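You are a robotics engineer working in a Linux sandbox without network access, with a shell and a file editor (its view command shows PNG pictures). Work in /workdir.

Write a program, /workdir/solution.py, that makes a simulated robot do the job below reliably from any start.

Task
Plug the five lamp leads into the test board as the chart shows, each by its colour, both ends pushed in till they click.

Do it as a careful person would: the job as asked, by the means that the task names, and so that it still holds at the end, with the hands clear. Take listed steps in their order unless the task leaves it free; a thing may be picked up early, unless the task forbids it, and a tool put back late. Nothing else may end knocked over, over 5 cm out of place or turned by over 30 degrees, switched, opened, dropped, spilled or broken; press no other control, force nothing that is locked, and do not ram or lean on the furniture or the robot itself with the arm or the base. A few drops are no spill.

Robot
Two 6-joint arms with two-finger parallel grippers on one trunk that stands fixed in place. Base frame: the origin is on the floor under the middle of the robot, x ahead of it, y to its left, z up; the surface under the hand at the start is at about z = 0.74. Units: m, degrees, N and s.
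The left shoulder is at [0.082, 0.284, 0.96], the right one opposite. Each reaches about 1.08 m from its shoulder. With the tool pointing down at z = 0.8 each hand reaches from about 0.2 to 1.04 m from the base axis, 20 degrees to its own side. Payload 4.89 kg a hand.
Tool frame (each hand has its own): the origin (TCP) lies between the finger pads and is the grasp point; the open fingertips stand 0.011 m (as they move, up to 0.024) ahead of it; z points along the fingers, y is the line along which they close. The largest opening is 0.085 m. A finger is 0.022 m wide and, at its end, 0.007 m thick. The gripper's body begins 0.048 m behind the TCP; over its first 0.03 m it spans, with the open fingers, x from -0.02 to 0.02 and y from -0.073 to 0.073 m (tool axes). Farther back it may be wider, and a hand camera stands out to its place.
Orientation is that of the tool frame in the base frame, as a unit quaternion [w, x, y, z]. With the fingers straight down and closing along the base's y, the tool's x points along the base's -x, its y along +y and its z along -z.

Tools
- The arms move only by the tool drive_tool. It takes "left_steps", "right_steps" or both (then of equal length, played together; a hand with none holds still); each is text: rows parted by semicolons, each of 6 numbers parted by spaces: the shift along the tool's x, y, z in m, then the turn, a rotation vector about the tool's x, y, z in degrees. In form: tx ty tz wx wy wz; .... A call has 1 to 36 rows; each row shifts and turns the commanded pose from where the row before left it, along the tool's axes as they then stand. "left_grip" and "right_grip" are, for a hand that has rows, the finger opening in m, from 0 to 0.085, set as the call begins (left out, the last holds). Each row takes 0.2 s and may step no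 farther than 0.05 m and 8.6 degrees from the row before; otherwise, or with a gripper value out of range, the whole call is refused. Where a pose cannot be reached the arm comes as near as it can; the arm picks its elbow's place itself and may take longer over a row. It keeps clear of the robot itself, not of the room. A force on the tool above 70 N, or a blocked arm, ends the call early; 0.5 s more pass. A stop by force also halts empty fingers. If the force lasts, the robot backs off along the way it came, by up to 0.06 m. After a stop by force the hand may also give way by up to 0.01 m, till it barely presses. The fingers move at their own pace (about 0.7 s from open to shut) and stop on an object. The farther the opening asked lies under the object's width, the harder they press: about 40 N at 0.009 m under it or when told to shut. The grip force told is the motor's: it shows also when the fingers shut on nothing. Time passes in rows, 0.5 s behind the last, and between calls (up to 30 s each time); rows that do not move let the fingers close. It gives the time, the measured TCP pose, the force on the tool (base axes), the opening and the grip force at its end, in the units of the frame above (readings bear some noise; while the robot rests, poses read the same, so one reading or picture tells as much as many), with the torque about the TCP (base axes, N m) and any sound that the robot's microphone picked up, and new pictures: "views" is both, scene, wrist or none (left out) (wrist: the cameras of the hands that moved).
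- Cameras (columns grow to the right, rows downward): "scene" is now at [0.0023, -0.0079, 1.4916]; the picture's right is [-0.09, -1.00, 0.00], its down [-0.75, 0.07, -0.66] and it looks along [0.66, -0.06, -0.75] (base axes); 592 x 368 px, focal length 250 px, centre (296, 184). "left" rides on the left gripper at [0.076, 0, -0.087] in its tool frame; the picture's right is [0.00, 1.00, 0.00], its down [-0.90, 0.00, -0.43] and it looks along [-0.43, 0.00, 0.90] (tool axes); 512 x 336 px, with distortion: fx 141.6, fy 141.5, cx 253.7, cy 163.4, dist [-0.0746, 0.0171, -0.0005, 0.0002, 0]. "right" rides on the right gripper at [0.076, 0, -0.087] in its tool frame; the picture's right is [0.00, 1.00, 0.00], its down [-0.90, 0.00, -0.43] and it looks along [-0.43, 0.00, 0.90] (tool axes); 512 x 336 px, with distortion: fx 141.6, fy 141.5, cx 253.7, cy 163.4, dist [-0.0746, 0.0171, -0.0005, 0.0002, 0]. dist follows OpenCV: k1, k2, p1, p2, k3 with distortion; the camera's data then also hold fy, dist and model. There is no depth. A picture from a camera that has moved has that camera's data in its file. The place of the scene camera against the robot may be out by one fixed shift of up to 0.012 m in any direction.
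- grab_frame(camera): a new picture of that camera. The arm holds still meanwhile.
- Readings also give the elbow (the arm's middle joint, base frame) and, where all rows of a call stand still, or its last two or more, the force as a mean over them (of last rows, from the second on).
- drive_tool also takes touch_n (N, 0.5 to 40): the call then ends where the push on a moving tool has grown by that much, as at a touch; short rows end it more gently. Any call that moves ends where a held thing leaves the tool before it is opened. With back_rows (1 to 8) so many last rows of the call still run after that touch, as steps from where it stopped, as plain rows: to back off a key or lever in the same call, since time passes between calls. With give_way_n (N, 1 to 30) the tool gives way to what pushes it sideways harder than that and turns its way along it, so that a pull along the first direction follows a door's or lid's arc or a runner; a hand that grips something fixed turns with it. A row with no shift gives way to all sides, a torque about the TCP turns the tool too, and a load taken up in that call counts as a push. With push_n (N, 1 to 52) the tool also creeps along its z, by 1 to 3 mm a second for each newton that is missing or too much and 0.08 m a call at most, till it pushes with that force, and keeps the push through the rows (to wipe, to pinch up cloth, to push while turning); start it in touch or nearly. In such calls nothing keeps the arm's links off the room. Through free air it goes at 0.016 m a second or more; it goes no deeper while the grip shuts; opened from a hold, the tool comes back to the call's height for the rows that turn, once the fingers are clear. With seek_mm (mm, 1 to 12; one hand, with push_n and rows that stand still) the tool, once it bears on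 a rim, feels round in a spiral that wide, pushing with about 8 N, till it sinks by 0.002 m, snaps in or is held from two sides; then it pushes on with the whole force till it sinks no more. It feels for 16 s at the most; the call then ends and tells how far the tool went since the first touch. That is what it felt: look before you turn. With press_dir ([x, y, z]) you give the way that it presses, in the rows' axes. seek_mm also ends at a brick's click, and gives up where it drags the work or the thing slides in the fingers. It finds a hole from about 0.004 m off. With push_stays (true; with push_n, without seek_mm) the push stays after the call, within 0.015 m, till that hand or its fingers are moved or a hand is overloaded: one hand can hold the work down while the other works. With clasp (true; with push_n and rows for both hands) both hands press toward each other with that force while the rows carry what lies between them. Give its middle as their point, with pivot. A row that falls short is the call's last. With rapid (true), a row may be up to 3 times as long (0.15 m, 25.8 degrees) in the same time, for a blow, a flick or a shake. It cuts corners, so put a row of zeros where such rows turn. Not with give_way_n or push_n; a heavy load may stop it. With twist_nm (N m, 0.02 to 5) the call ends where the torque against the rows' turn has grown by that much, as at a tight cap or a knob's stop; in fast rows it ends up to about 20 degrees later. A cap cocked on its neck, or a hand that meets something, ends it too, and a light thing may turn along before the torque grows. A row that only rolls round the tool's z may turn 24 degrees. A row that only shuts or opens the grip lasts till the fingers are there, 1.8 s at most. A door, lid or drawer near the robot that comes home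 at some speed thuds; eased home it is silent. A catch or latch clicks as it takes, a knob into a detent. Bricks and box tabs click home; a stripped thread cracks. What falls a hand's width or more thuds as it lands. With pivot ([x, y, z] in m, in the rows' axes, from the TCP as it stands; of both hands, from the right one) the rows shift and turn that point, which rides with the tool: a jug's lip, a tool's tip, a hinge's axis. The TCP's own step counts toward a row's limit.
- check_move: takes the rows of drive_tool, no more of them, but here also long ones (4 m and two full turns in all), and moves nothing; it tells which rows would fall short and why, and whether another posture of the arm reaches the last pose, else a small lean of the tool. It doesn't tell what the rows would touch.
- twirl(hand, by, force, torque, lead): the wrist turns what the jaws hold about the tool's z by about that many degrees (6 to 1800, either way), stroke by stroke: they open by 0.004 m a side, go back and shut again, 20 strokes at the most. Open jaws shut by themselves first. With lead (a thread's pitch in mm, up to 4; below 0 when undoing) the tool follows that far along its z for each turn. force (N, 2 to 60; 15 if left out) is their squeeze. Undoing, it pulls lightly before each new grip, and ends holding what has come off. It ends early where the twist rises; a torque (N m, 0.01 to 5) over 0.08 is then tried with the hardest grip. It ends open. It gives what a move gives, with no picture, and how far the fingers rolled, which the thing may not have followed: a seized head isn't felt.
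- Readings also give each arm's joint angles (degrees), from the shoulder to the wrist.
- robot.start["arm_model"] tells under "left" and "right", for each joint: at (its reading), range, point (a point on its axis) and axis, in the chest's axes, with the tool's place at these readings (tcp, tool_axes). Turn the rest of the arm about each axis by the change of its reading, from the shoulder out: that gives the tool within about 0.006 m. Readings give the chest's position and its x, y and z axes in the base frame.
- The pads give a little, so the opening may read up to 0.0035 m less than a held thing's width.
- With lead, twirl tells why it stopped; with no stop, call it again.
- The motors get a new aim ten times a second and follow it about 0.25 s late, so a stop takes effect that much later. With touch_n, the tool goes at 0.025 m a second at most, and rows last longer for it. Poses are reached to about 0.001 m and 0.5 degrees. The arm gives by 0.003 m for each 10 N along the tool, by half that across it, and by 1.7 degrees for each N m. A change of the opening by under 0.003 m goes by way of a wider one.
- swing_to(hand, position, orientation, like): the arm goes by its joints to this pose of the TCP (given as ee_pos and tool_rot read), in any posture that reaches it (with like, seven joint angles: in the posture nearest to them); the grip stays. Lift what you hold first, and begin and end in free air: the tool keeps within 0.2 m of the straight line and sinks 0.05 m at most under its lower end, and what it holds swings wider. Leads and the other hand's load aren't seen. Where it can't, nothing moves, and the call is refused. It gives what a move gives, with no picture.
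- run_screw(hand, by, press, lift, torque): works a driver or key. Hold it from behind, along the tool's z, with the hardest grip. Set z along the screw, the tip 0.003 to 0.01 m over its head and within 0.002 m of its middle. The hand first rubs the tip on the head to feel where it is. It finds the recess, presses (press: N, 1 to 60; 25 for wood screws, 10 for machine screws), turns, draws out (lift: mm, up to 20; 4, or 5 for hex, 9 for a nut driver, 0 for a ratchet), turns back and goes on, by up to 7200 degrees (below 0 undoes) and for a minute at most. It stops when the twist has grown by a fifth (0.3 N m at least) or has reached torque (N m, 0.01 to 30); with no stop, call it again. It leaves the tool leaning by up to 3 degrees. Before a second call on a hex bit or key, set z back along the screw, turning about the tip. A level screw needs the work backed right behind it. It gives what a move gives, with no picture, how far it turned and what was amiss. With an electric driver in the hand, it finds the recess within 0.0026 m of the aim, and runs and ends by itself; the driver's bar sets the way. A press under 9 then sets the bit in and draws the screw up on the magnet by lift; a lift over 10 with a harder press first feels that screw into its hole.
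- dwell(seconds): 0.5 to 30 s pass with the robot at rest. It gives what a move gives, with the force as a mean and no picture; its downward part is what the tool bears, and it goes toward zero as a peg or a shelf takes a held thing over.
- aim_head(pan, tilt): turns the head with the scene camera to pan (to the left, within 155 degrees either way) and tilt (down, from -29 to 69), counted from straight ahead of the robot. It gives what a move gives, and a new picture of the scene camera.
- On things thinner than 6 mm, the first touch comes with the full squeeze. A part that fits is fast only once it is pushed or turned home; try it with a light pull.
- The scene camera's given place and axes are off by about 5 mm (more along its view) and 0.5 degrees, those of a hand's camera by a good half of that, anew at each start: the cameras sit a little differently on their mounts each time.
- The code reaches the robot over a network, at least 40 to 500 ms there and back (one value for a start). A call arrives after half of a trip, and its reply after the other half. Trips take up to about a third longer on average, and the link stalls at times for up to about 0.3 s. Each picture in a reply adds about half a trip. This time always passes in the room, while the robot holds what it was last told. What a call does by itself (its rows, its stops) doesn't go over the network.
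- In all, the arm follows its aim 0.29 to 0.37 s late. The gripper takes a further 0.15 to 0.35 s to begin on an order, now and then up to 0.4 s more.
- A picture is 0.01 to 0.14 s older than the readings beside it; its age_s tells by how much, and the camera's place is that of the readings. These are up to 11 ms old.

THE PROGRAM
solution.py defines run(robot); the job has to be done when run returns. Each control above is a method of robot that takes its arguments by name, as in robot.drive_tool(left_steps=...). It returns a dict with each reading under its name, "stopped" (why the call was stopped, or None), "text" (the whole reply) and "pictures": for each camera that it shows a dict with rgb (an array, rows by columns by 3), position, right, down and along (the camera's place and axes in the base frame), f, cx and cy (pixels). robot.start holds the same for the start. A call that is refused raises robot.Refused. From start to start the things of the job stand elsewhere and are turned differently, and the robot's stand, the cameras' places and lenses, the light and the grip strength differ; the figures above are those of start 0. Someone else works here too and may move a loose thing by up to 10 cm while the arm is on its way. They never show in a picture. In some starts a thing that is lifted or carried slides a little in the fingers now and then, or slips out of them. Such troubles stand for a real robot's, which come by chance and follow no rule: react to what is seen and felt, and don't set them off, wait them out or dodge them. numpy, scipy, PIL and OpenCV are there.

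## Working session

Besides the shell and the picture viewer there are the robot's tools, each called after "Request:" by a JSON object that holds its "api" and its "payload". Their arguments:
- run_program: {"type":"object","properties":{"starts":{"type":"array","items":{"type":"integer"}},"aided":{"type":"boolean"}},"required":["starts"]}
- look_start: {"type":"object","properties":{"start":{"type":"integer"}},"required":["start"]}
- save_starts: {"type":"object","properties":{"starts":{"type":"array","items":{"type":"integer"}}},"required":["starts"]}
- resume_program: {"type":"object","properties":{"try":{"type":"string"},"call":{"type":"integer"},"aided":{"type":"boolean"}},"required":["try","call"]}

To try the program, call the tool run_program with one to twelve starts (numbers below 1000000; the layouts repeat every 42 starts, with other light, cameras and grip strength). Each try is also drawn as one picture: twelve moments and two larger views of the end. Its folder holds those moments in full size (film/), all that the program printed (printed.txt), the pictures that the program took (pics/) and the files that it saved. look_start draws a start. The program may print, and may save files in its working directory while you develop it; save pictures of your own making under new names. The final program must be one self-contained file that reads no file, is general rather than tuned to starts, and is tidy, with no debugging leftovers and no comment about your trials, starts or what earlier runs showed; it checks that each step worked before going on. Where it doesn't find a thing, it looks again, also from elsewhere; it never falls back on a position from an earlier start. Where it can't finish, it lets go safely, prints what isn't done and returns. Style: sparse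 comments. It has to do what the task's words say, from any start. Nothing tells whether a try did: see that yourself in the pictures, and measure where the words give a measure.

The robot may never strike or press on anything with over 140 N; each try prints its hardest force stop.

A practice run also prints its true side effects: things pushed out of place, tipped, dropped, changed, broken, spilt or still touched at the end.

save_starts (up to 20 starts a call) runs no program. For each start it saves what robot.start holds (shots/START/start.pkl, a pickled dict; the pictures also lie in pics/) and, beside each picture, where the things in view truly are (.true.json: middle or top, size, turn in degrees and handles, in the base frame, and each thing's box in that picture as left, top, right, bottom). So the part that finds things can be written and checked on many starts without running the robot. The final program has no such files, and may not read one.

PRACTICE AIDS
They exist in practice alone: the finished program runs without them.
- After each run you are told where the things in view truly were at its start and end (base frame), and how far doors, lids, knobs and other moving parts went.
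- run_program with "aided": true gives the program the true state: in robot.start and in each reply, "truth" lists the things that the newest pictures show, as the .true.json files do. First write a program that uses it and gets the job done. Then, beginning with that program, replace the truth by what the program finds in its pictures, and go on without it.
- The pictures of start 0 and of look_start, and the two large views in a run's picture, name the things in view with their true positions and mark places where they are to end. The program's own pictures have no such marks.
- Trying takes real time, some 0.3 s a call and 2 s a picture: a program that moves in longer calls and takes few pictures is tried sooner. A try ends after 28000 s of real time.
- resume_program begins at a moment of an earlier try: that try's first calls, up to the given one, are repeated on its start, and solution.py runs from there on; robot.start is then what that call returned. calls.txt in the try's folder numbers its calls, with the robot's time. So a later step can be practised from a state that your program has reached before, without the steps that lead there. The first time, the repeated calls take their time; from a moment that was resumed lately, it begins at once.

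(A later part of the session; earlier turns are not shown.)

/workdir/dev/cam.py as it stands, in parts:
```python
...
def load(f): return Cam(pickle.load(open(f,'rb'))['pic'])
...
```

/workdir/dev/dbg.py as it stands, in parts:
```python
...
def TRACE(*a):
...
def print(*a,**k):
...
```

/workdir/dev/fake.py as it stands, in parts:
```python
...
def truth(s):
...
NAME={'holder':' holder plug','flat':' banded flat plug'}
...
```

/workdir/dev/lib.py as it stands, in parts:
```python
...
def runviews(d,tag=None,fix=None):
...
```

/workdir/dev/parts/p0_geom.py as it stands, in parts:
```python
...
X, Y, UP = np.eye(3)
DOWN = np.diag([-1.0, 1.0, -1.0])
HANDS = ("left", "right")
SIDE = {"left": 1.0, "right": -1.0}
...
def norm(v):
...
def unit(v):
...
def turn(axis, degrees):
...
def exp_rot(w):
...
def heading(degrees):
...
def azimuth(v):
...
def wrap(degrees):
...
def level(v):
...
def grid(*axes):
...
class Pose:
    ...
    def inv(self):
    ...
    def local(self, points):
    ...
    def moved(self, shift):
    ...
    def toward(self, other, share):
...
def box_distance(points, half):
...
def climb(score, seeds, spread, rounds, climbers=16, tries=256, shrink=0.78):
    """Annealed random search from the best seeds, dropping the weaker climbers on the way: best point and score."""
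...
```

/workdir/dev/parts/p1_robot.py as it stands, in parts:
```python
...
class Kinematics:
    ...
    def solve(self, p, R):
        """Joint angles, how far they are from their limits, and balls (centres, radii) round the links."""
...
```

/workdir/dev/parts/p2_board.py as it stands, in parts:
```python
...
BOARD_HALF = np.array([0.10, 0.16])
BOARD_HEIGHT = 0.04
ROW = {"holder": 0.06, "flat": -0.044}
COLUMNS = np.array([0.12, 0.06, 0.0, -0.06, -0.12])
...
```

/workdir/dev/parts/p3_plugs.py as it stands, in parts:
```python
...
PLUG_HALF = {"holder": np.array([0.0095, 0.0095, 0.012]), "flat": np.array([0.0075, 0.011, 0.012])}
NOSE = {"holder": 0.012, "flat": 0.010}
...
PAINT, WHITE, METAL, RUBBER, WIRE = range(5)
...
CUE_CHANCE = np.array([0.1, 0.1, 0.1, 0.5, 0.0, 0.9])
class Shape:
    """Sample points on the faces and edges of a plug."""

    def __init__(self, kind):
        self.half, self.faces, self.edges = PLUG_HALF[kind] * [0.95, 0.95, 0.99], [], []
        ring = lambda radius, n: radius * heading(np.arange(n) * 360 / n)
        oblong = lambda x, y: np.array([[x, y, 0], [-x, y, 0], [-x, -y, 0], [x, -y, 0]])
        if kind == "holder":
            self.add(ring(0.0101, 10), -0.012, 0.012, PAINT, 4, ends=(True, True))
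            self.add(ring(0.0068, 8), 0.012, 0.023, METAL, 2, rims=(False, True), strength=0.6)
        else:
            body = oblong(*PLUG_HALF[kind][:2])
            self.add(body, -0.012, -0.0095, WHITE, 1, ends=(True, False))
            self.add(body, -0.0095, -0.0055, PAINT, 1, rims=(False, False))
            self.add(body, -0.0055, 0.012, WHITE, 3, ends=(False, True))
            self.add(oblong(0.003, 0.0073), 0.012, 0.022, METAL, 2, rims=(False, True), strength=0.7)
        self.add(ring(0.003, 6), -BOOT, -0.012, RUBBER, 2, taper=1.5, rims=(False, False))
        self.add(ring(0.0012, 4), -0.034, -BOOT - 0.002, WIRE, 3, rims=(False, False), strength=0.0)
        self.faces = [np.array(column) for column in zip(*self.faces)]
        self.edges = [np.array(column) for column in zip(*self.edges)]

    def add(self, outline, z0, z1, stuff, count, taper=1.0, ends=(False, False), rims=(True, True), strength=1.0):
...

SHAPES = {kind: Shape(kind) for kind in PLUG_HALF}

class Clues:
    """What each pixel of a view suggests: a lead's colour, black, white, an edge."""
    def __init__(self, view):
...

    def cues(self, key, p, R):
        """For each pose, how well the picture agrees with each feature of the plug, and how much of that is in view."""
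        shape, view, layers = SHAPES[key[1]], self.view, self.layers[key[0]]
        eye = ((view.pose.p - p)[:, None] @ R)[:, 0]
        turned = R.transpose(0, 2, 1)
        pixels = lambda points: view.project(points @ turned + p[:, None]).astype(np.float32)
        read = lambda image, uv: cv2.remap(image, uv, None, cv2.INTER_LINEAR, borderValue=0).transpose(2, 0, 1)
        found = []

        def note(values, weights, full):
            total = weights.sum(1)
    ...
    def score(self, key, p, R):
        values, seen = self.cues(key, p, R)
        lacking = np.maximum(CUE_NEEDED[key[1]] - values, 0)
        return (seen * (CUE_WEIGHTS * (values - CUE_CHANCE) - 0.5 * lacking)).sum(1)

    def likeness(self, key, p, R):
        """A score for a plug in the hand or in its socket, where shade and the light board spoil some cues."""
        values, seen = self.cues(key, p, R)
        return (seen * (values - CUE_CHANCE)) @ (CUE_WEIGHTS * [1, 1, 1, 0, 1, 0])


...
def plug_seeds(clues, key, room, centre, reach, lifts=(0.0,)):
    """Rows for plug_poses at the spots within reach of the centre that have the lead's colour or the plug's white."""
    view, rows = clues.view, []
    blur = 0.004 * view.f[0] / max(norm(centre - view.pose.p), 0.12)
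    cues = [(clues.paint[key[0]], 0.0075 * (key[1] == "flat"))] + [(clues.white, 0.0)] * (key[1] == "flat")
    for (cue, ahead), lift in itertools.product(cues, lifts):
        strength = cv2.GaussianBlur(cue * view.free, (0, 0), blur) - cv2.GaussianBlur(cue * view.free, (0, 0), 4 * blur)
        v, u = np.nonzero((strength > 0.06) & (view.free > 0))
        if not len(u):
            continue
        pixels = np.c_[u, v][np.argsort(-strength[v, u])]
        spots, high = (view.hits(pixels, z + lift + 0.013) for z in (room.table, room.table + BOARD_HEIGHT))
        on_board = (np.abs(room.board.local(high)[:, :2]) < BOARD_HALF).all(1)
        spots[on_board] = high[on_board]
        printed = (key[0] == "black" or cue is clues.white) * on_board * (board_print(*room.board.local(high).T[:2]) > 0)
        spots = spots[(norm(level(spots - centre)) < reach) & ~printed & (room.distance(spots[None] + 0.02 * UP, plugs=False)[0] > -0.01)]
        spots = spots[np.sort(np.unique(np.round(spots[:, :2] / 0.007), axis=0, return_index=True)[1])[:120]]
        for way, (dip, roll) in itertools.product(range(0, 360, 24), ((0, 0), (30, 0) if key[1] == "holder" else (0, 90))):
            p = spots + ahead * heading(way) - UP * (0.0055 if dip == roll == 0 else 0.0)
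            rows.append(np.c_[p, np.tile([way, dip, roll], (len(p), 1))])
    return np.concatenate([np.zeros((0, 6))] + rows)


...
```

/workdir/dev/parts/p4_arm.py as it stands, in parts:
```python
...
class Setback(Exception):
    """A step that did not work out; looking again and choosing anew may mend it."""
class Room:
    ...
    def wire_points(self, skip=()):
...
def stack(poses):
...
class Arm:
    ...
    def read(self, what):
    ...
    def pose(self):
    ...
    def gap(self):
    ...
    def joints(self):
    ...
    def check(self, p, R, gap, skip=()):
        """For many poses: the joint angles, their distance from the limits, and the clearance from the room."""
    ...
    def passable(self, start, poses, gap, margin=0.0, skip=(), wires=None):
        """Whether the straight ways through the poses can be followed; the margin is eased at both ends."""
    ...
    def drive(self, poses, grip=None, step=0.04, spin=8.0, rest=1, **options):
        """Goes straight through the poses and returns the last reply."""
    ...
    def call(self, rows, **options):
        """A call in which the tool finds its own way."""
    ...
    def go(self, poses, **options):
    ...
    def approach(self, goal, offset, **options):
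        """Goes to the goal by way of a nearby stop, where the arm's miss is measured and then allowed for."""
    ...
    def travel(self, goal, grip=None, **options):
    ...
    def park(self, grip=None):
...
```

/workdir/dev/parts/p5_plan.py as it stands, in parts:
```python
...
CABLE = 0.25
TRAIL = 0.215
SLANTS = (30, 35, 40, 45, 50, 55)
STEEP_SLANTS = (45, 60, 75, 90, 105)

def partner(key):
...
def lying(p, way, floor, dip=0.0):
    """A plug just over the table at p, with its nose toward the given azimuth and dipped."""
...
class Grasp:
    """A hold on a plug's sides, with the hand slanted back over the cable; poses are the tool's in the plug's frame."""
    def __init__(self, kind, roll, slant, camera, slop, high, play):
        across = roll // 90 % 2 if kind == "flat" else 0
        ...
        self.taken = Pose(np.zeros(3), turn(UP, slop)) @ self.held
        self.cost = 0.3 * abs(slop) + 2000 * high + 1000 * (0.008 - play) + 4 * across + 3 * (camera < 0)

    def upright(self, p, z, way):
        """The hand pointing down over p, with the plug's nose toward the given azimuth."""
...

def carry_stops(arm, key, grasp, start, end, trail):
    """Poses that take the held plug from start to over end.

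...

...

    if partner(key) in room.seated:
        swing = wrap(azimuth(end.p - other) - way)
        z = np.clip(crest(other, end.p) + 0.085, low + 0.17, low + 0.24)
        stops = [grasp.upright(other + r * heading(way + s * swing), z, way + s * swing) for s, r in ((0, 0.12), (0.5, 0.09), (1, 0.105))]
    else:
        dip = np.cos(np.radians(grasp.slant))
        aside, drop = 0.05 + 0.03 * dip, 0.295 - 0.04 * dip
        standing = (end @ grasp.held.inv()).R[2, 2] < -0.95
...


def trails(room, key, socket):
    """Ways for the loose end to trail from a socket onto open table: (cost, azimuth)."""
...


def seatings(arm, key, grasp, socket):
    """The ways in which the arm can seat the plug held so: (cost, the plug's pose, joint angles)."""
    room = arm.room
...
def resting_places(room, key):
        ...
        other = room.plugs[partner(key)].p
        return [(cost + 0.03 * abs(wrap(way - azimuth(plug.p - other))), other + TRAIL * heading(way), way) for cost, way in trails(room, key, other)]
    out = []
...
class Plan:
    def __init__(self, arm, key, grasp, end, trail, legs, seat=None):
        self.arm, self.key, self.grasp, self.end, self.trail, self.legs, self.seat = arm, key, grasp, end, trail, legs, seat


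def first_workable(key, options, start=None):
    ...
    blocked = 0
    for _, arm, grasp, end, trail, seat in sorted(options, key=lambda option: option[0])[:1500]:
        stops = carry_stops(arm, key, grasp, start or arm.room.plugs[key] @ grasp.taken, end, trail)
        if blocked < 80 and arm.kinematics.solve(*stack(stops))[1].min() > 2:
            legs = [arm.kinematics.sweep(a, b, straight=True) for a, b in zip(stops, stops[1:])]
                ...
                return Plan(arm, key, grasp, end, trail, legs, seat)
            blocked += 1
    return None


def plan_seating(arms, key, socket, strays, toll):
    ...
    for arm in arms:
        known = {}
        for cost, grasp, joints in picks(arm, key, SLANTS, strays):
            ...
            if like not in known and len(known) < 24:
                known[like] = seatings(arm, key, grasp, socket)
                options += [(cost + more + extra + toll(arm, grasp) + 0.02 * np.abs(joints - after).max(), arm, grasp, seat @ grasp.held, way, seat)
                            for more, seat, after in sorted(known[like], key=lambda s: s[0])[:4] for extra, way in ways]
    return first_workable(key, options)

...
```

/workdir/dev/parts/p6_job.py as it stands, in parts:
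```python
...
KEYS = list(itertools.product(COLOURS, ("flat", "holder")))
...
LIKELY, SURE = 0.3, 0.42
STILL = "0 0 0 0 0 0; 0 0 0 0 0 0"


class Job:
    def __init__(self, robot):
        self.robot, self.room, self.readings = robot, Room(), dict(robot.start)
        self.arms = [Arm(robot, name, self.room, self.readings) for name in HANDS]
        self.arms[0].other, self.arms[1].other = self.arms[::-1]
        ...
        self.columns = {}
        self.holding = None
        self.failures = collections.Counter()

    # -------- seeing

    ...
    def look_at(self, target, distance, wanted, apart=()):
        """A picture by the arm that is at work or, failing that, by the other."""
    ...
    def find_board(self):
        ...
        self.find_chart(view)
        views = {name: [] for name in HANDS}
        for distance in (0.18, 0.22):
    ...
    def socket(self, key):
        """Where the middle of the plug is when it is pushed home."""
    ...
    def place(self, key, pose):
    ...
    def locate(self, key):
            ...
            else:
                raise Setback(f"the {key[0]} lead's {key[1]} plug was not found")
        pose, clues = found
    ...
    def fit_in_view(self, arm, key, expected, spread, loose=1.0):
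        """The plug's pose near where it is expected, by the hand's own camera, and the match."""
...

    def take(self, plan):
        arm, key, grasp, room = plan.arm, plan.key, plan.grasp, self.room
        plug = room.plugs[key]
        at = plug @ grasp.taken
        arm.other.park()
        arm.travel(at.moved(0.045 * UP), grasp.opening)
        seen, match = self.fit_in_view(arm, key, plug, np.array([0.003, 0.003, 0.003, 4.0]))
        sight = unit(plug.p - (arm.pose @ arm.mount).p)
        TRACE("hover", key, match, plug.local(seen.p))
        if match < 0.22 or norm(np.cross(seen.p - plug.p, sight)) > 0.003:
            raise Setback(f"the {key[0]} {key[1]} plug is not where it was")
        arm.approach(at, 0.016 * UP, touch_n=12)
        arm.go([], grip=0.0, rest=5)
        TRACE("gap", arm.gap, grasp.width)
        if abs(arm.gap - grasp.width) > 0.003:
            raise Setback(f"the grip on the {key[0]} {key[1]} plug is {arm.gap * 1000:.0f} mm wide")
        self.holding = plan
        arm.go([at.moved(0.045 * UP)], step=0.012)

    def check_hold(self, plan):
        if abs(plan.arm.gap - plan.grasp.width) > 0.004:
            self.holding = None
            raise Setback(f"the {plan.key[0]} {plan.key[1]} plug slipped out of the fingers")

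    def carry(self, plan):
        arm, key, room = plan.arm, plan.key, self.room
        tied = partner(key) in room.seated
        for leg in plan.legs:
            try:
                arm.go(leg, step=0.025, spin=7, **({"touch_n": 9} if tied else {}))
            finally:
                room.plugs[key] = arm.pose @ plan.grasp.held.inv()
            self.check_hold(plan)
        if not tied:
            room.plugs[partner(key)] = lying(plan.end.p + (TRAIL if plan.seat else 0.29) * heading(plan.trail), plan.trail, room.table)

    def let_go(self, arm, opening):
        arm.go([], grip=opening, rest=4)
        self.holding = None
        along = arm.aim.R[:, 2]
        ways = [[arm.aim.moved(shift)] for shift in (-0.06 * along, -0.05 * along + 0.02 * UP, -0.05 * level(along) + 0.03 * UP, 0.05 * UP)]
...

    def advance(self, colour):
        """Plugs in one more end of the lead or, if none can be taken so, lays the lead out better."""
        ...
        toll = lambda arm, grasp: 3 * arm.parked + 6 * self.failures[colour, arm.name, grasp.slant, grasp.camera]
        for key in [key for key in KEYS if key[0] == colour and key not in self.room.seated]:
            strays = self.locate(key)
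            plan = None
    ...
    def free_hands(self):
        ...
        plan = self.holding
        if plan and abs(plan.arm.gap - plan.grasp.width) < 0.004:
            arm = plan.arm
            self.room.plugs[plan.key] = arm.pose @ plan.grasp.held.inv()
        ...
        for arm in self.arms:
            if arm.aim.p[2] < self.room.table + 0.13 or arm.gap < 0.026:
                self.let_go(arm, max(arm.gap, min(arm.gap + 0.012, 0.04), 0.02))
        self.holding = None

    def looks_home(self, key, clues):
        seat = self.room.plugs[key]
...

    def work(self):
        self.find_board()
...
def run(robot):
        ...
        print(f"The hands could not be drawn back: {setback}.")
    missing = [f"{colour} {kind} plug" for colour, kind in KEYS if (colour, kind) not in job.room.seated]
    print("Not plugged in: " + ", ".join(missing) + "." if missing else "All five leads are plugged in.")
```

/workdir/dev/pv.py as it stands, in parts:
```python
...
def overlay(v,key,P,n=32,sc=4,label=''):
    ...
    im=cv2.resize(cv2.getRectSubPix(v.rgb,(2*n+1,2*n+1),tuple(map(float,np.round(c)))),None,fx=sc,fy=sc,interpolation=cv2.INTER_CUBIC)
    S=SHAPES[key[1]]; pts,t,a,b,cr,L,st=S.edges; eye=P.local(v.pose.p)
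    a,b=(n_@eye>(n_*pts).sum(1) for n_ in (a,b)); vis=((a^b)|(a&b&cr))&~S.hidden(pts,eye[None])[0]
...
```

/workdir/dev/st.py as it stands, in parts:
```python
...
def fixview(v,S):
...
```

```bash
cd /workdir/dev; python - <<'E'
def sub(f,a,b):
    s=open(f).read(); assert s.count(a)==1,(f,a,s.count(a)); open(f,'w').write(s.replace(a,b))
f='parts/p3_plugs.py'
sub(f,'def __init__(self, kind):\n        self.half','def __init__(self, kind, nose):\n        self.half')
sub(f,'''            self.add(ring(0.0068, 8), 0.012, 0.023, METAL, 2, rims=(False, True), strength=0.6)
''','''            if nose:
                self.add(ring(0.0068, 8), 0.012, 0.023, METAL, 2, rims=(False, True), strength=0.6)
''')
sub(f,'''            self.add(oblong(0.003, 0.0073), 0.012, 0.022, METAL, 2, rims=(False, True), strength=0.7)
''','''            if nose:
                self.add(oblong(0.003, 0.0073), 0.012, 0.022, METAL, 2, rims=(False, True), strength=0.7)
''')
sub(f,'SHAPES = {kind: Shape(kind) for kind in PLUG_HALF}','SHAPES = {(kind, nose): Shape(kind, nose) for kind in PLUG_HALF for nose in (False, True)}')
sub(f,'def cues(self, key, p, R):','def cues(self, key, p, R, nose=True):')
sub(f,'SHAPES[key[1]], self.view','SHAPES[key[1], nose], self.view')
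sub(f,'''    def likeness(self, key, p, R):''','''    def likeness(self, key, p, R, nose=True):''')
sub(f,'''        values, seen = self.cues(key, p, R)
        return (seen * (values - CUE_CHANCE))''','''        values, seen = self.cues(key, p, R, nose)
        return (seen * (values - CUE_CHANCE))''')
sub('pv.py','S=SHAPES[key[1]]','S=SHAPES[key[1],True]')
E
cat > t21.py <<'E'
from st import *
def rise(clues,key,seat):
    foot=seat.p-0.02*UP
    def score(x):
        R=exp_rot(np.c_[x[:,1:3],0*x[:,0]])
        p=foot+R@(0.02*UP)+x[:,:1]*UP
        s=np.array([c.likeness(key,p,R@seat.R,False) for c in clues])
        return s,np.sqrt((np.maximum(s,0)**2).sum(0))-0.5*norm(x[:,1:3])**2*10
    seeds=grid(np.arange(-0.003,0.011,0.0005),(-0.05,0,0.05),(-0.05,0,0.05))
    x,_=climb(lambda x:score(x)[1],seeds,np.array([0.0005,0.02,0.02]),5,climbers=4,tries=64)
    return x,score(x[None])[0][:,0]
for d in ('014_start14','014_start39','014_start0','013_start20'):
    S=pickle.load(open(sorted(glob.glob(f'/workdir/runs/{d}/state*.pkl'))[-1],'rb'))
    vs=[fixview(v,S) for v in runviews(d,'inspect')][:4]; cl=[Clues(v) for v in vs]; B=Pose(*S['board'])
    print(d,B.p.round(4))
    for key in KEYS:
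        seat=Pose(B @ [ROW[key[1]], COLUMNS[S['columns'][key]], 0.012],B.R@DOWN)
        use=[c for c in cl if unit(c.view.pose.p - seat.p)[2] < 0.92]
        x,s=rise(use,key,seat); t=[v.truth[key[0]+NAME[key[1]]] for v in vs if key[0]+NAME[key[1]] in v.truth][0]
        print('  ',key,'%.1f'%(x[0]*1000),np.degrees(x[1:]).round(),s.round(2),t['centre'][2],t['tilt'])
E
python t21.py
```

```text
014_start14 [0.58 0.02 0.78]
   ('red', 'flat') 1.9 [-1.  2.] [0.5  0.45 0.48] 0.79 2
   ('red', 'holder') -1.3 [0. 1.] [0.45 0.51 0.35] 0.787 2
   ('yellow', 'flat') -2.0 [-1.  3.] [0.28 0.6 ] 0.787 1
   ('yellow', 'holder') -1.8 [-1.  2.] [0.25 0.4  0.44] 0.786 1
   ('green', 'flat') -1.4 [-1.  1.] [0.34 0.26 0.44] 0.787 1
   ('green', 'holder') -1.7 [-0.  1.] [0.29 0.41 0.37] 0.786 2
   ('blue', 'flat') -1.6 [-0. -1.] [0.53 0.47 0.45] 0.787 0
   ('blue', 'holder') -1.7 [-1. -2.] [0.55 0.55 0.3 ] 0.787 3
   ('black', 'flat') -2.3 [1. 0.] [0.56 0.57 0.47] 0.787 0
   ('black', 'holder') -2.3 [0. 0.] [0.66 0.66 0.41] 0.786 2
014_start39 [ 0.58 -0.03  0.78]
   ('red', 'flat') 2.0 [-1.  2.] [0.53 0.54 0.55] 0.79 3
   ('red', 'holder') 0.1 [1. 2.] [0.58 0.5  0.55] 0.787 3
   ('yellow', 'flat') -1.9 [ 0. -0.] [0.28 0.62] 0.787 1
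   ('yellow', 'holder') -2.9 [-1.  3.] [0.52 0.45 0.41] 0.786 2
   ('green', 'flat') -1.7 [1. 1.] [0.31 0.39 0.46] 0.787 0
   ('green', 'holder') -1.7 [ 1. -1.] [0.3  0.38 0.47] 0.787 3
   ('blue', 'flat') -1.3 [1. 1.] [0.57 0.6  0.38] 0.787 1
   ('blue', 'holder') 2.0 [0. 4.] [0.58 0.57 0.28] 0.787 4
   ('black', 'flat') -1.2 [-2.  0.] [0.57 0.61 0.52] 0.787 2
   ('black', 'holder') -2.4 [1. 0.] [0.64 0.53 0.44] 0.786 1
014_start0 [ 0.63 -0.03  0.78]
   ('red', 'flat') -1.3 [-0.  1.] [0.48 0.44 0.57] 0.787 1
   ('red', 'holder') 0.7 [2. 0.] [0.27 0.51 0.55] 0.787 3
   ('yellow', 'flat') -1.3 [ 1. -1.] [0.4  0.62] 0.787 1
   ('yellow', 'holder') -0.6 [ 2. -1.] [0.56 0.35 0.41] 0.786 2
   ('green', 'flat') -1.4 [ 1. -0.] [0.3  0.34 0.49] 0.787 0
   ('green', 'holder') -2.1 [-1. -1.] [0.37 0.49 0.47] 0.786 0
   ('blue', 'flat') -0.7 [0. 1.] [0.02 0.54 0.49] 0.787 2
   ('blue', 'holder') -2.0 [1. 3.] [0.44 0.39 0.29] 0.787 4
   ('black', 'flat') -1.2 [1. 0.] [0.04 0.58 0.54] 0.787 1
   ('black', 'holder') 0.7 [0. 0.] [0.63 0.61 0.42] 0.787 2
013_start20 [0.68 0.02 0.78]
   ('red', 'flat') -0.6 [-1.  1.] [0.54 0.28 0.21 0.18] 0.787 1
   ('red', 'holder') -1.5 [-1. -0.] [0.32 0.42] 0.787 3
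   ('yellow', 'flat') -0.8 [-0.  2.] [0.56 0.29 0.38] 0.787 1
   ('yellow', 'holder') 2.5 [-0. -2.] [0.28 0.44] 0.786 1
   ('green', 'flat') 0.5 [1. 0.] [0.36 0.22 0.28] 0.787 1
   ('green', 'holder') -2.2 [-1.  0.] [0.44 0.45 0.44] 0.786 1
   ('blue', 'flat') 0.2 [-0. -0.] [0.07 0.2  0.22] 0.787 0
   ('blue', 'holder') -2.5 [1. 2.] [0.45 0.42 0.5  0.51] 0.786 2
   ('black', 'flat') -1.7 [0. 1.] [0.59 0.45 0.41] 0.787 0
   ('black', 'holder') -0.9 [ 2. -2.] [0.66 0.6  0.62 0.39] 0.787 4
```

```bash
cd /workdir/dev; python - <<'E'
def sub(f,a,b):
    s=open(f).read(); assert s.count(a)==1,(f,a,s.count(a)); open(f,'w').write(s.replace(a,b))
def between(f,a,b,new):
    s=open(f).read(); i=s.index(a); j=s.index(b,i); open(f,'w').write(s[:i]+new+s[j:])
f='parts/p3_plugs.py'
sub(f,'''        for way, (dip, roll) in itertools.product(range(0, 360, 24), ((0, 0), (30, 0) if key[1] == "holder" else (0, 90))):
''','''        for way, (dip, roll) in itertools.product(range(0, 360, 24), ((0, 0), (30, 0) if key[1] == "holder" else (0, 90))):
''')
f='parts/p5_plan.py'
sub(f,'TRAIL = 0.215\n','TRAIL = 0.215\nFRONT_LANE = -0.115\n')
sub(f,'4 * across + 3 * (camera < 0)','4 * across + 7 * (camera < 0)')
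between(f,'def carry_stops','def trails','''def within_reach(arm, start, stops, end, pulls):
    """The stops leant outward and drawn in as far as the arm's reach needs, without needless rolls of the wrist."""
    kinematics, (p, R) = arm.kinematics, stack(stops)
    pull, tilt = grid(pulls, (0, 15, 30, 45)).T
    out = unit(level(p - kinematics.base))[:, None]
    p, R = p[:, None] - pull[:, None] * out, exp_rot((np.cross(out, UP) * np.radians(tilt)[:, None]).reshape(-1, 3)).reshape(len(p), -1, 3, 3) @ R[:, None]
    ends, roll = kinematics.solve(*stack([start, end]))[0][:, 5], kinematics.solve(p, R)[0][..., 5]
    allowed = np.clip(ends.mean() + wrap(roll - ends.mean()), max(ends.min() - 100, -165), min(ends.max() + 100, 165))
    R = R @ turn(UP, (kinematics.side * (roll - allowed)).ravel()).reshape(R.shape)
    best = (np.minimum(kinematics.solve(p, R)[1], 8) - 0.02 * tilt - 15 * pull).argmax(1)
    return [Pose(p[i, k], R[i, k]) for i, k in enumerate(best)]


def carry_stops(arm, key, grasp, start, end, trail):
    """Poses that take the held plug from start to over end.

    With the other end plugged in, they keep within the cable's length of it. Otherwise they lift the whole lead,
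    set the other end down toward the azimuth trail and draw the cable out from there.
    """
    room, other = arm.room, arm.room.plugs[partner(key)].p
    wires, low = room.wire_points([key[0]]), room.table
    way = azimuth(start.p - other)

    def crest(*points):
        line = np.concatenate([np.linspace(a, b, 20) for a, b in zip(points, points[1:])])
        near = norm(level(wires[:, None] - line)).min(1) < 0.05
        over_board = box_distance(room.board.local(line)[:, :2], BOARD_HALF).min() < 0.04
        return wires[near, 2].max(initial=low + over_board * BOARD_HEIGHT)

    if partner(key) in room.seated:
        swing = wrap(azimuth(end.p - other) - way)
        arc = [(other + r * heading(way + s * swing), way + s * swing) for s, r in ((0, 0.12), (0.5, 0.09), (1, 0.105))]
        z = np.clip(crest(*(p for p, _ in arc), end.p, other) + 0.085, low + 0.17, low + 0.24)
        stops, pulls = [grasp.upright(p, z, nose) for p, nose in arc], (0.0, 0.03)
    else:
        dip = np.cos(np.radians(grasp.slant))
        aside, drop = 0.05 + 0.03 * dip, 0.295 - 0.04 * dip
        standing = (end @ grasp.held.inv()).R[2, 2] < -0.95
        landing = end.p + (TRAIL + 0.035 if standing else 0.31) * heading(trail)
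        lane = [room.board @ [FRONT_LANE, np.clip(room.board.local(p)[1], -0.21, 0.21), 0] for p in (other, landing)]
        lane = lane if crest(other, *lane, landing) < crest(other, landing) - 0.03 else []
        z, over = crest(other, *lane, landing) + drop + 0.02, landing - aside * heading(trail)
        stops = [grasp.upright(other + 0.12 * heading(way), low + drop, way), grasp.upright(other + aside * heading(way), z, way),
                 *(grasp.upright(p, z, trail + 180) for p in lane), grasp.upright(over, z, trail + 180), grasp.upright(over, low + drop - 0.04, trail + 180),
                 grasp.upright(end.p + 0.03 * heading(trail), max(end.p[2], crest(end.p, over) - 0.03) + 0.06, trail + 180)]
        pulls = (0.0, 0.04, 0.08, 0.12, 0.16)
    return [start.moved(0.045 * UP), *within_reach(arm, start, stops, end, pulls), end.moved(0.04 * UP)]


''')
sub(f,'''    if partner(key) in room.seated:
        other, lean = room.plugs[partner(key)].p, azimuth(-R[..., 2])
        span = azimuth(socket - other)
        twist = wrap(lean - span) - wrap(span - azimuth(room.plugs[key].p - other))
        cost += 0.03 * np.abs(twist) + 0.4 * np.maximum(np.abs(wrap(lean - span)) - 105, 0)
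    return [(cost[i], seats[i], joints[i]) for i in''','''    if partner(key) in room.seated:
        other, lean = room.plugs[partner(key)].p, azimuth(-R[..., 2])
        span = azimuth(socket - other)
        swing, beyond = wrap(span - azimuth(room.plugs[key].p - other)), wrap(lean - span)
        wound = 360 * np.round((SIDE[arm.name] * (joints[:, 5] - before[5]) - swing - beyond) / 360)
        cost += 0.03 * np.abs(beyond - swing + wound) + 0.4 * np.maximum(np.abs(beyond) - 105, 0) + 0.03 * np.abs(wound)
    return [(cost[i] + 0.02 * np.abs(joints[i] - before).max(), seats[i]) for i in''')
sub(f,'''def seatings(arm, key, grasp, socket):
    """The ways in which the arm can seat the plug held so: (cost, the plug's pose, joint angles)."""''','''def seatings(arm, key, grasp, socket, before):
    """The ways in which the arm, coming from the joint angles before, can seat the plug held so: (cost, the plug's pose)."""''')
sub(f,'''                known[like] = seatings(arm, key, grasp, socket)
                options += [(cost + more + extra + toll(arm, grasp) + 0.02 * np.abs(joints - after).max(), arm, grasp, seat @ grasp.held, way, seat)
                            for more, seat, after in sorted(known[like], key=lambda s: s[0])[:4] for extra, way in ways]
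''','''                known.add(like)
                options += [(cost + more + extra + toll(arm, grasp), arm, grasp, seat @ grasp.held, way, seat)
                            for more, seat in sorted(seatings(arm, key, grasp, socket, joints), key=lambda s: s[0])[:4] for extra, way in ways]
''')
sub(f,'known = {}','known = set()')
sub(f,'''        self.arm, self.key, self.grasp, self.end, self.trail, self.legs, self.seat = arm, key, grasp, end, trail, legs, seat
''','''        self.arm, self.key, self.grasp, self.end, self.trail, self.legs, self.seat = arm, key, grasp, end, trail, legs, seat
        self.gap = grasp.width
''')
sub(f,'[:1500]:','[:600]:')
sub(f,'''        stops = carry_stops(arm, key, grasp, start or arm.room.plugs[key] @ grasp.taken, end, trail)
        if blocked < 80 and arm.kinematics.solve(*stack(stops))[1].min() > 2:''','''        stops = carry_stops(arm, key, grasp, start or arm.room.plugs[key] @ grasp.taken, end, trail)
        if arm.kinematics.solve(*stack(stops))[1].min() > 2:''')
sub(f,'''            blocked += 1
''','''            blocked += 1
        if blocked > 80:
            break
''')
sub(f,'''        return [(cost + 0.03 * abs(wrap(way - azimuth(plug.p - other))), other + TRAIL * heading(way), way) for cost, way in trails(room, key, other)]''',
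'''        swings = [(cost, way, abs(wrap(way - azimuth(plug.p - other)))) for cost, way in trails(room, key, other)]
        return [(cost + 0.03 * swing + 5 * (swing < 15), other + TRAIL * heading(way), way) for cost, way, swing in swings]''')
open(f,'a').write('''def plan_pressing(arms, key, socket, toll):
    """A hold on a plug that already stands in its socket."""
    options = []
    for arm, slant, camera in itertools.product(arms, (35, 45), (1, -1)):
        grasp = Grasp(key[1], 0, slant, camera, 0, 0.0, 0.006)
        options += [(cost + grasp.cost + toll(arm, grasp), Plan(arm, key, grasp, seat @ grasp.held, None, [], seat))
                    for cost, seat in seatings(arm, key, grasp, socket, None)]
    return min(options, key=lambda option: option[0], default=(0, None))[1]


''')
sub(f,'''    if partner(key) in room.seated:
        other, lean = room.plugs[partner(key)].p, azimuth(-R[..., 2])
''','''    before = joints if before is None else before[None]
    if partner(key) in room.seated:
        other, lean = room.plugs[partner(key)].p, azimuth(-R[..., 2])
''')
sub(f,'(joints[:, 5] - before[5])','(joints - before)[:, 5]')
sub(f,'''    return [(cost[i] + 0.02 * np.abs(joints[i] - before).max(), seats[i]) for i in''','''    cost += 0.02 * np.abs(joints - before).max(1)
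    return [(cost[i], seats[i]) for i in''')
sub(f,'def seatings(arm, key, grasp, socket, before):','def seatings(arm, key, grasp, socket, before=None):')
sub(f,'seatings(arm, key, grasp, socket, None)','seatings(arm, key, grasp, socket)')

f='parts/p6_job.py'
sub(f,'''        self.holding = None
        self.failures''','''        self.holding = None
        self.standing = set()
        self.rise_allowed = {key: 0.0003 if key[1] == "flat" else 0.0012 for key in KEYS}
        self.failures''')
between(f,'    def take(self, plan):','    def advance(self','''    def take(self, plan):
        arm, key, grasp, room = plan.arm, plan.key, plan.grasp, self.room
        plug = room.plugs[key]
        at = plug @ grasp.taken
        arm.other.park()
        arm.travel(at.moved(0.045 * UP), grasp.opening)
        seen, match = self.fit_in_view(arm, key, plug, np.array([0.003, 0.003, 0.003, 4.0]))
        sight = unit(plug.p - (arm.pose @ arm.mount).p)
        TRACE("hover", key, match, plug.local(seen.p))
        if match < 0.25 or norm(np.cross(seen.p - plug.p, sight)) > 0.003:
            raise Setback(f"the {name(key)} is not where it was")
        arm.approach(at, 0.016 * UP, touch_n=10)
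        arm.go([], grip=0.0, rest=5)
        TRACE("gap", arm.gap, grasp.width)
        if not 0.011 < arm.gap < 0.0285:
            raise Setback(f"the grip on the {name(key)} is {arm.gap * 1000:.0f} mm wide")
        self.holding, plan.gap = plan, arm.gap
        arm.go([at.moved(0.045 * UP)], step=0.012)
        self.check_hold(plan)
        if plan.seat and abs(arm.gap - grasp.width) > 0.003:
            raise Setback(f"the {name(key)} is held askew")

    def check_hold(self, plan):
        if plan.arm.gap < 0.011:
            raise Setback(f"the {name(plan.key)} slipped out of the fingers")

    def carry(self, plan):
        arm, key, room = plan.arm, plan.key, self.room
        tied = partner(key) in room.seated
        for leg in plan.legs:
            try:
                arm.go(leg, step=0.025, spin=7, **({"touch_n": 6} if tied else {}))
            finally:
                room.plugs[key] = arm.pose @ plan.grasp.held.inv()
            self.check_hold(plan)
        if not tied:
            room.plugs[partner(key)] = lying(plan.end.p + (TRAIL if plan.seat else 0.29) * heading(plan.trail), plan.trail, room.table)

    def let_go(self, arm, opening):
        """Opens the fingers and feels the hand's way out from among the cables."""
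        room = self.room
        arm.go([], grip=opening, rest=4)
        self.holding = None
        inside = [key for key, pose in room.plugs.items() if norm(pose.p - arm.aim.p) < 0.03]
        cables = room.seated and box_distance(room.board.local(arm.aim.p)[:2], BOARD_HALF) < 0.03
        height = room.table + (0.17 if cables else 0.07)
        back, side = -arm.aim.R[:, 2], arm.aim.R[:, 1]
        outward = unit(level(back))
        for aside in (0.04 * back, 0.02 * UP, -0.03 * outward + 0.01 * UP, 0.04 * outward, 0.03 * side, -0.03 * side):
            start = arm.aim
            out = start.moved(aside)
            way = [out, out.moved(max(height - out.p[2], 0) * UP)]
            if arm.kinematics.solve(*stack(way[1:]))[1][0] < 2:
                way[1] = within_reach(arm, start, way[1:], start, (0.0, 0.03, 0.06))[0]
            if arm.passable(start, way, opening, 0.0, inside):
                stopped = arm.drive(way, step=0.015, **({"touch_n": 4} if cables else {}))["stopped"]
                if not stopped:
                    return
                TRACE("snag", aside, arm.read("force"), stopped)
                arm.drive([arm.aim.toward(start, min(1.0, 0.02 / max(arm.aim.gap(start)[0], 0.001)))], step=0.01)
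        arm.drive([arm.aim.moved(max(height - arm.aim.p[2], 0.02) * UP)], step=0.01)

    def push(self, plan, seek):
        """Pushes the held plug down into its socket, harder if need be; tells whether it clicked."""
        arm = plan.arm
        down = [float(v) for v in arm.aim.R.T @ -UP]
        for rows, options in ((2, dict(push_n=20, seek_mm=seek)), (8, dict(push_n=35))):
            reply = arm.call("; ".join(["0 0 0 0 0 0"] * rows), press_dir=down, **options)
            TRACE("push", reply.get("heard"), arm.pose.p - plan.end.p, arm.read("force"), reply["stopped"])
            if "snap" in (reply.get("heard") or ""):
                return True
            if (arm.pose.p - plan.end.p)[2] > 0.0065:
                break
        return False

    def regrip(self, plan):
        """Takes a fresh hold on the plug as it stands in its socket."""
        arm, grasp = plan.arm, plan.grasp
        plan.end = plan.seat @ grasp.held
        arm.go([], grip=grasp.width + 0.008, rest=3)
        arm.drive([plan.end.moved(0.004 * UP)], step=0.002, spin=3, rest=2, touch_n=10)
        arm.go([], grip=0.0, rest=5)
        self.check_hold(plan)

    def home_pose(self, plan, held):
        """Where the hand seats the plug as it now sits in the fingers, with the plug as upright as the arm allows."""
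        nose, full = np.array([0, 0, 0.019]), plan.seat @ held
        for share in (1.0, 0.75, 0.5, 0.25):
            R = (plan.seat @ plan.grasp.held).toward(full, share).R
            end = Pose(plan.seat @ nose - R @ held.local(nose), R)
            _, space, clear = plan.arm.check(*stack([end.moved(0.005 * UP)]), plan.grasp.width, [plan.key])
            if space[0] > 1 and clear[0] > 0 and end.gap(full)[1] < 9:
                return end
        raise Setback(f"the {name(plan.key)} has slid too far in the fingers")

    def finish(self, plan):
        self.room.seated.add(plan.key)
        self.place(plan.key, plan.seat)
        self.let_go(plan.arm, plan.grasp.width + 0.012)

    def push_home(self, plan):
        arm, key, grasp = plan.arm, plan.key, plan.grasp
        for seek in (5, 9):
            expected = arm.pose @ grasp.held.inv()
            seen, match = self.fit_in_view(arm, key, expected, np.array([0.0025, 0, 0.0025, 7.0]), 0.7 if grasp.camera > 0 else 0.4)
            TRACE("in hand", key, match, expected.local(seen.p), expected.gap(seen)[1])
            plan.end = self.home_pose(plan, seen.inv() @ arm.pose if match > 0.25 else grasp.held)
            arm.approach(plan.end.moved((NOSE[key[1]] + 0.004) * UP), 0.01 * UP, touch_n=10)
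            self.check_hold(plan)
            clicked = self.push(plan, seek)
            if not clicked and (arm.pose.p - plan.end.p)[2] < 0.0065:
                self.regrip(plan)
                clicked = self.push(plan, 3)
            if clicked:
                return self.finish(plan)
            self.check_hold(plan)
            arm.go([arm.aim.moved(0.02 * UP), (plan.seat @ grasp.held).moved(0.04 * UP)], step=0.008, rest=2)
        raise Setback(f"the {name(key)} did not click in")

    def press_again(self, key, toll):
        """Pushes home a plug that stands too high in its socket."""
        self.standing.discard(key)
        plan = plan_pressing(self.arms, key, self.socket(key), toll)
        if plan is None:
            raise Setback(f"no way to reach the {name(key)} in its socket")
        TRACE("plan", plan)
        arm, at = plan.arm, plan.end.moved(0.003 * UP)
        arm.other.park()
        arm.travel(at.moved(-0.06 * at.R[:, 2]), plan.grasp.opening, floor=self.room.table + 0.2)
        arm.approach(at, -0.015 * at.R[:, 2], touch_n=8)
        arm.go([], grip=0.0, rest=5)
        if abs(arm.gap - plan.grasp.width) > 0.003:
            raise Setback(f"the grip on the {name(key)} is {arm.gap * 1000:.0f} mm wide")
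        if not self.push(plan, 1):
            if arm.pose.p[2] < at.p[2] - 0.0055:
                raise Setback(f"the {name(key)} did not click in")
            self.rise_allowed[key] += 0.0015
        self.finish(plan)

    def lay_down(self, plan):
        plan.arm.drive([plan.end], step=0.008, touch_n=5)
        self.place(plan.key, plan.arm.pose @ plan.grasp.held.inv())
        self.let_go(plan.arm, plan.arm.gap + 0.016)

''')
sub(f,'''        for key in [key for key in KEYS if key[0] == colour and key not in self.room.seated]:
            strays''','''        for key in self.standing:
            return self.press_again(key, toll)
        for key in [key for key in KEYS if key[0] == colour and key not in self.room.seated]:
            strays''')
sub(f,'''        if plan and abs(plan.arm.gap - plan.grasp.width) < 0.004:
''','''        if plan and plan.arm.gap > 0.011:
''')
sub(f,'''            if arm.aim.p[2] < self.room.table + 0.13 or arm.gap < 0.026:
                self.let_go(arm, max(arm.gap, min(arm.gap + 0.012, 0.04), 0.02))
        self.holding = None
''','''            if arm.read("grip_force") > 5 or arm.aim.p[2] < self.room.table + 0.06:
                self.let_go(arm, max(arm.gap, min(arm.gap + 0.012, 0.04), 0.02))
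        if self.holding or plan and self.room.plugs[plan.key].p[2] > self.room.table + 0.06:
            fallen = self.room.plugs[plan.key]
            self.place(plan.key, lying(fallen.p, azimuth(fallen.R[:, 2]), self.room.table))
        self.holding = None
''')
between(f,'    def looks_home','    def work(self)','''    def rise(self, key, clues):
        """How much higher than its seat the plug stands in the views that show it from the side; None if it is not seen there."""
        seat = self.room.plugs[key]
        clues = [c for c in clues if unit(c.view.pose.p - seat.p)[2] < 0.9]

        def scores(x):
            R = exp_rot(level(x))
            return np.array([c.likeness(key, seat.p + 0.02 * (R @ UP - UP) + x * UP, R @ seat.R, False) for c in clues] + [0 * x[:, 0]])

        seeds = grid((-0.05, 0, 0.05), (-0.05, 0, 0.05), np.arange(-0.003, 0.009, 0.0005))
        x, _ = climb(lambda x: norm(np.maximum(scores(x), 0).T) - 5 * norm(level(x)) ** 2, seeds, np.array([0.02, 0.02, 0.0005]), 5, climbers=4, tries=64)
        TRACE("inspect", key, scores(x[None])[:-1, 0], x[2] * 1000)
        return x[2] if scores(x[None]).max() > 0.28 else None

    def inspect(self):
        """Looks at every plug in its socket; any that is not home counts as undone again."""
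        room, clues = self.room, []
        for v, across in ((0.07, -0.5), (0.0, 0.0), (-0.07, 0.5)):
            view = self.look_at(room.board @ [0, v, 0.02], 0.16, room.board.R @ [1, across, -0.85])
            clues += [Clues(view)] if view else []
        for key in sorted(room.seated):
            rise = self.rise(key, clues)
            for way in (-65, 65):
                if rise is None or rise > self.rise_allowed[key]:
                    view = self.look_at(room.plugs[key].p, 0.14, room.board.R @ heading(way) - 0.8 * UP)
                    clues += [Clues(view)] if view else []
                    rise = self.rise(key, clues)
            if rise is None or rise > self.rise_allowed[key]:
                print(f"The {name(key)} is not home.")
                room.seated.discard(key)
                if rise is not None:
                    self.standing.add(key)

    def next_colour(self):
        """Half-plugged leads come first; the others go by their round sockets, from the middle outward, so that no cable arches over a free one."""
        def rank(colour):
            seated = sum((colour, kind) in self.room.seated for kind in PLUG_HALF)
            return self.failures[colour] // 3, -seated, (3, 4, 2, 1, 0).index(self.columns[colour, "holder"])

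        return min({colour for colour, _ in set(KEYS) - self.room.seated}, key=rank, default=None)

''')
sub(f,'''raise Setback(f"the {key[0]} lead's {key[1]} plug was not found")''','''raise Setback(f"the {name(key)} was not found")''')
sub(f,'''STILL = "0 0 0 0 0 0; 0 0 0 0 0 0"

''','''

def name(key):
    return f"{key[0]} {key[1]} plug"

''')
sub(f,'''[f"{colour} {kind} plug" for colour, kind in KEYS if (colour, kind) not in job.room.seated]''','[name(key) for key in KEYS if key not in job.room.seated]')
sub(f,'''        self.arms = [Arm(robot, name, self.room, self.readings) for name in HANDS]''','''        self.arms = [Arm(robot, hand, self.room, self.readings) for hand in HANDS]''')
sub(f,'views = {name: [] for name in HANDS}','views = {hand: [] for hand in HANDS}')
sub(f,'''        self.holding, plan.gap = plan, arm.gap
''','''        self.holding = plan
''')
sub('parts/p5_plan.py','''        self.gap = grasp.width
''','')
E
python why.py | tail -32
```

```text
 [   0.76    0.16    0.98   30.22   55.12   37.56  107.5    87.65  -45.92   23.56]
 [   0.82    0.07    0.98   23.78   54.1    39.48  108.4    87.64    3.13   25.48]
 [   0.82   -0.02    0.98   18.76   57.95   27.22   85.17   90.     53.29   13.22]
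 [   0.84   -0.03    0.85    8.08   60.93   45.55  101.67   55.29   81.58   31.55]]
Counter({('right', 'ok'): 88, ('left', 'ok'): 71})
('right', 35, -1, None, np.float64(-90.00591317456498))
82 options
33.0 left 40 1 None ok
[[   0.75    0.15    0.82   10.82   68.95   26.94   59.81   88.69  -23.18   12.94]
 [   0.74    0.1     0.98   14.88   37.44   64.18  101.62   90.    -78.55   50.18]
 [   0.81    0.03    0.98   18.45   54.44   33.9    88.35   90.   -129.52   19.9 ]
 [   0.83   -0.06    0.98   22.75   55.04   37.73  107.58   87.65 -165.     10.  ]
 [   0.84   -0.06    0.85   13.42   68.53   33.21  100.42   50.02  -92.06   19.21]]
33.9 left 40 1 None ok
[[   0.74    0.14    0.82   13.66   66.86   30.87   64.25   96.31   -9.44   16.87]
 [   0.74    0.1     0.98   14.9    37.27   64.46  101.73   90.    -77.96   50.46]
 [   0.81    0.03    0.98   18.43   54.35   34.08   88.43   90.   -129.26   20.08]
 [   0.83   -0.06    0.98   22.75   55.04   37.73  107.58   87.65 -165.     10.  ]
 [   0.84   -0.06    0.85   13.42   68.53   33.21  100.42   50.02  -92.06   19.21]]
Counter({('left', 'ok'): 63, ('right', 'ok'): 19})
('left', 40, 1, None, np.float64(74.99408682543499))
33 options
16.6 right 55 1 -100.0 ok
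[[  0.77  -0.29   0.81  -3.06  62.37  41.09  69.41  81.28  12.72  27.09]
 [  0.93  -0.34   1.01  -4.    46.53  48.19 109.52  87.54  14.15  34.19]
 [  0.98  -0.35   1.03  -4.76  57.97  24.01  96.8   87.68  13.38  10.01]
 [  0.68  -0.38   1.03  -8.71  17.79  85.59 103.38  90.    91.29  68.  ]
 [  0.68  -0.38   0.97  -8.71  20.23  91.45 111.68  90.    91.29  68.  ]
 [  0.71  -0.23   0.87   4.91  33.22  88.88 122.1   90.   104.91  68.  ]
 [  0.72  -0.2    0.85  10.37  43.41 115.66 213.63  98.48   5.99  48.34]]
Counter({('right', 'ok'): 33})
('right', 55, 1, np.float64(-100.0), np.float64(179.994086825435))
```

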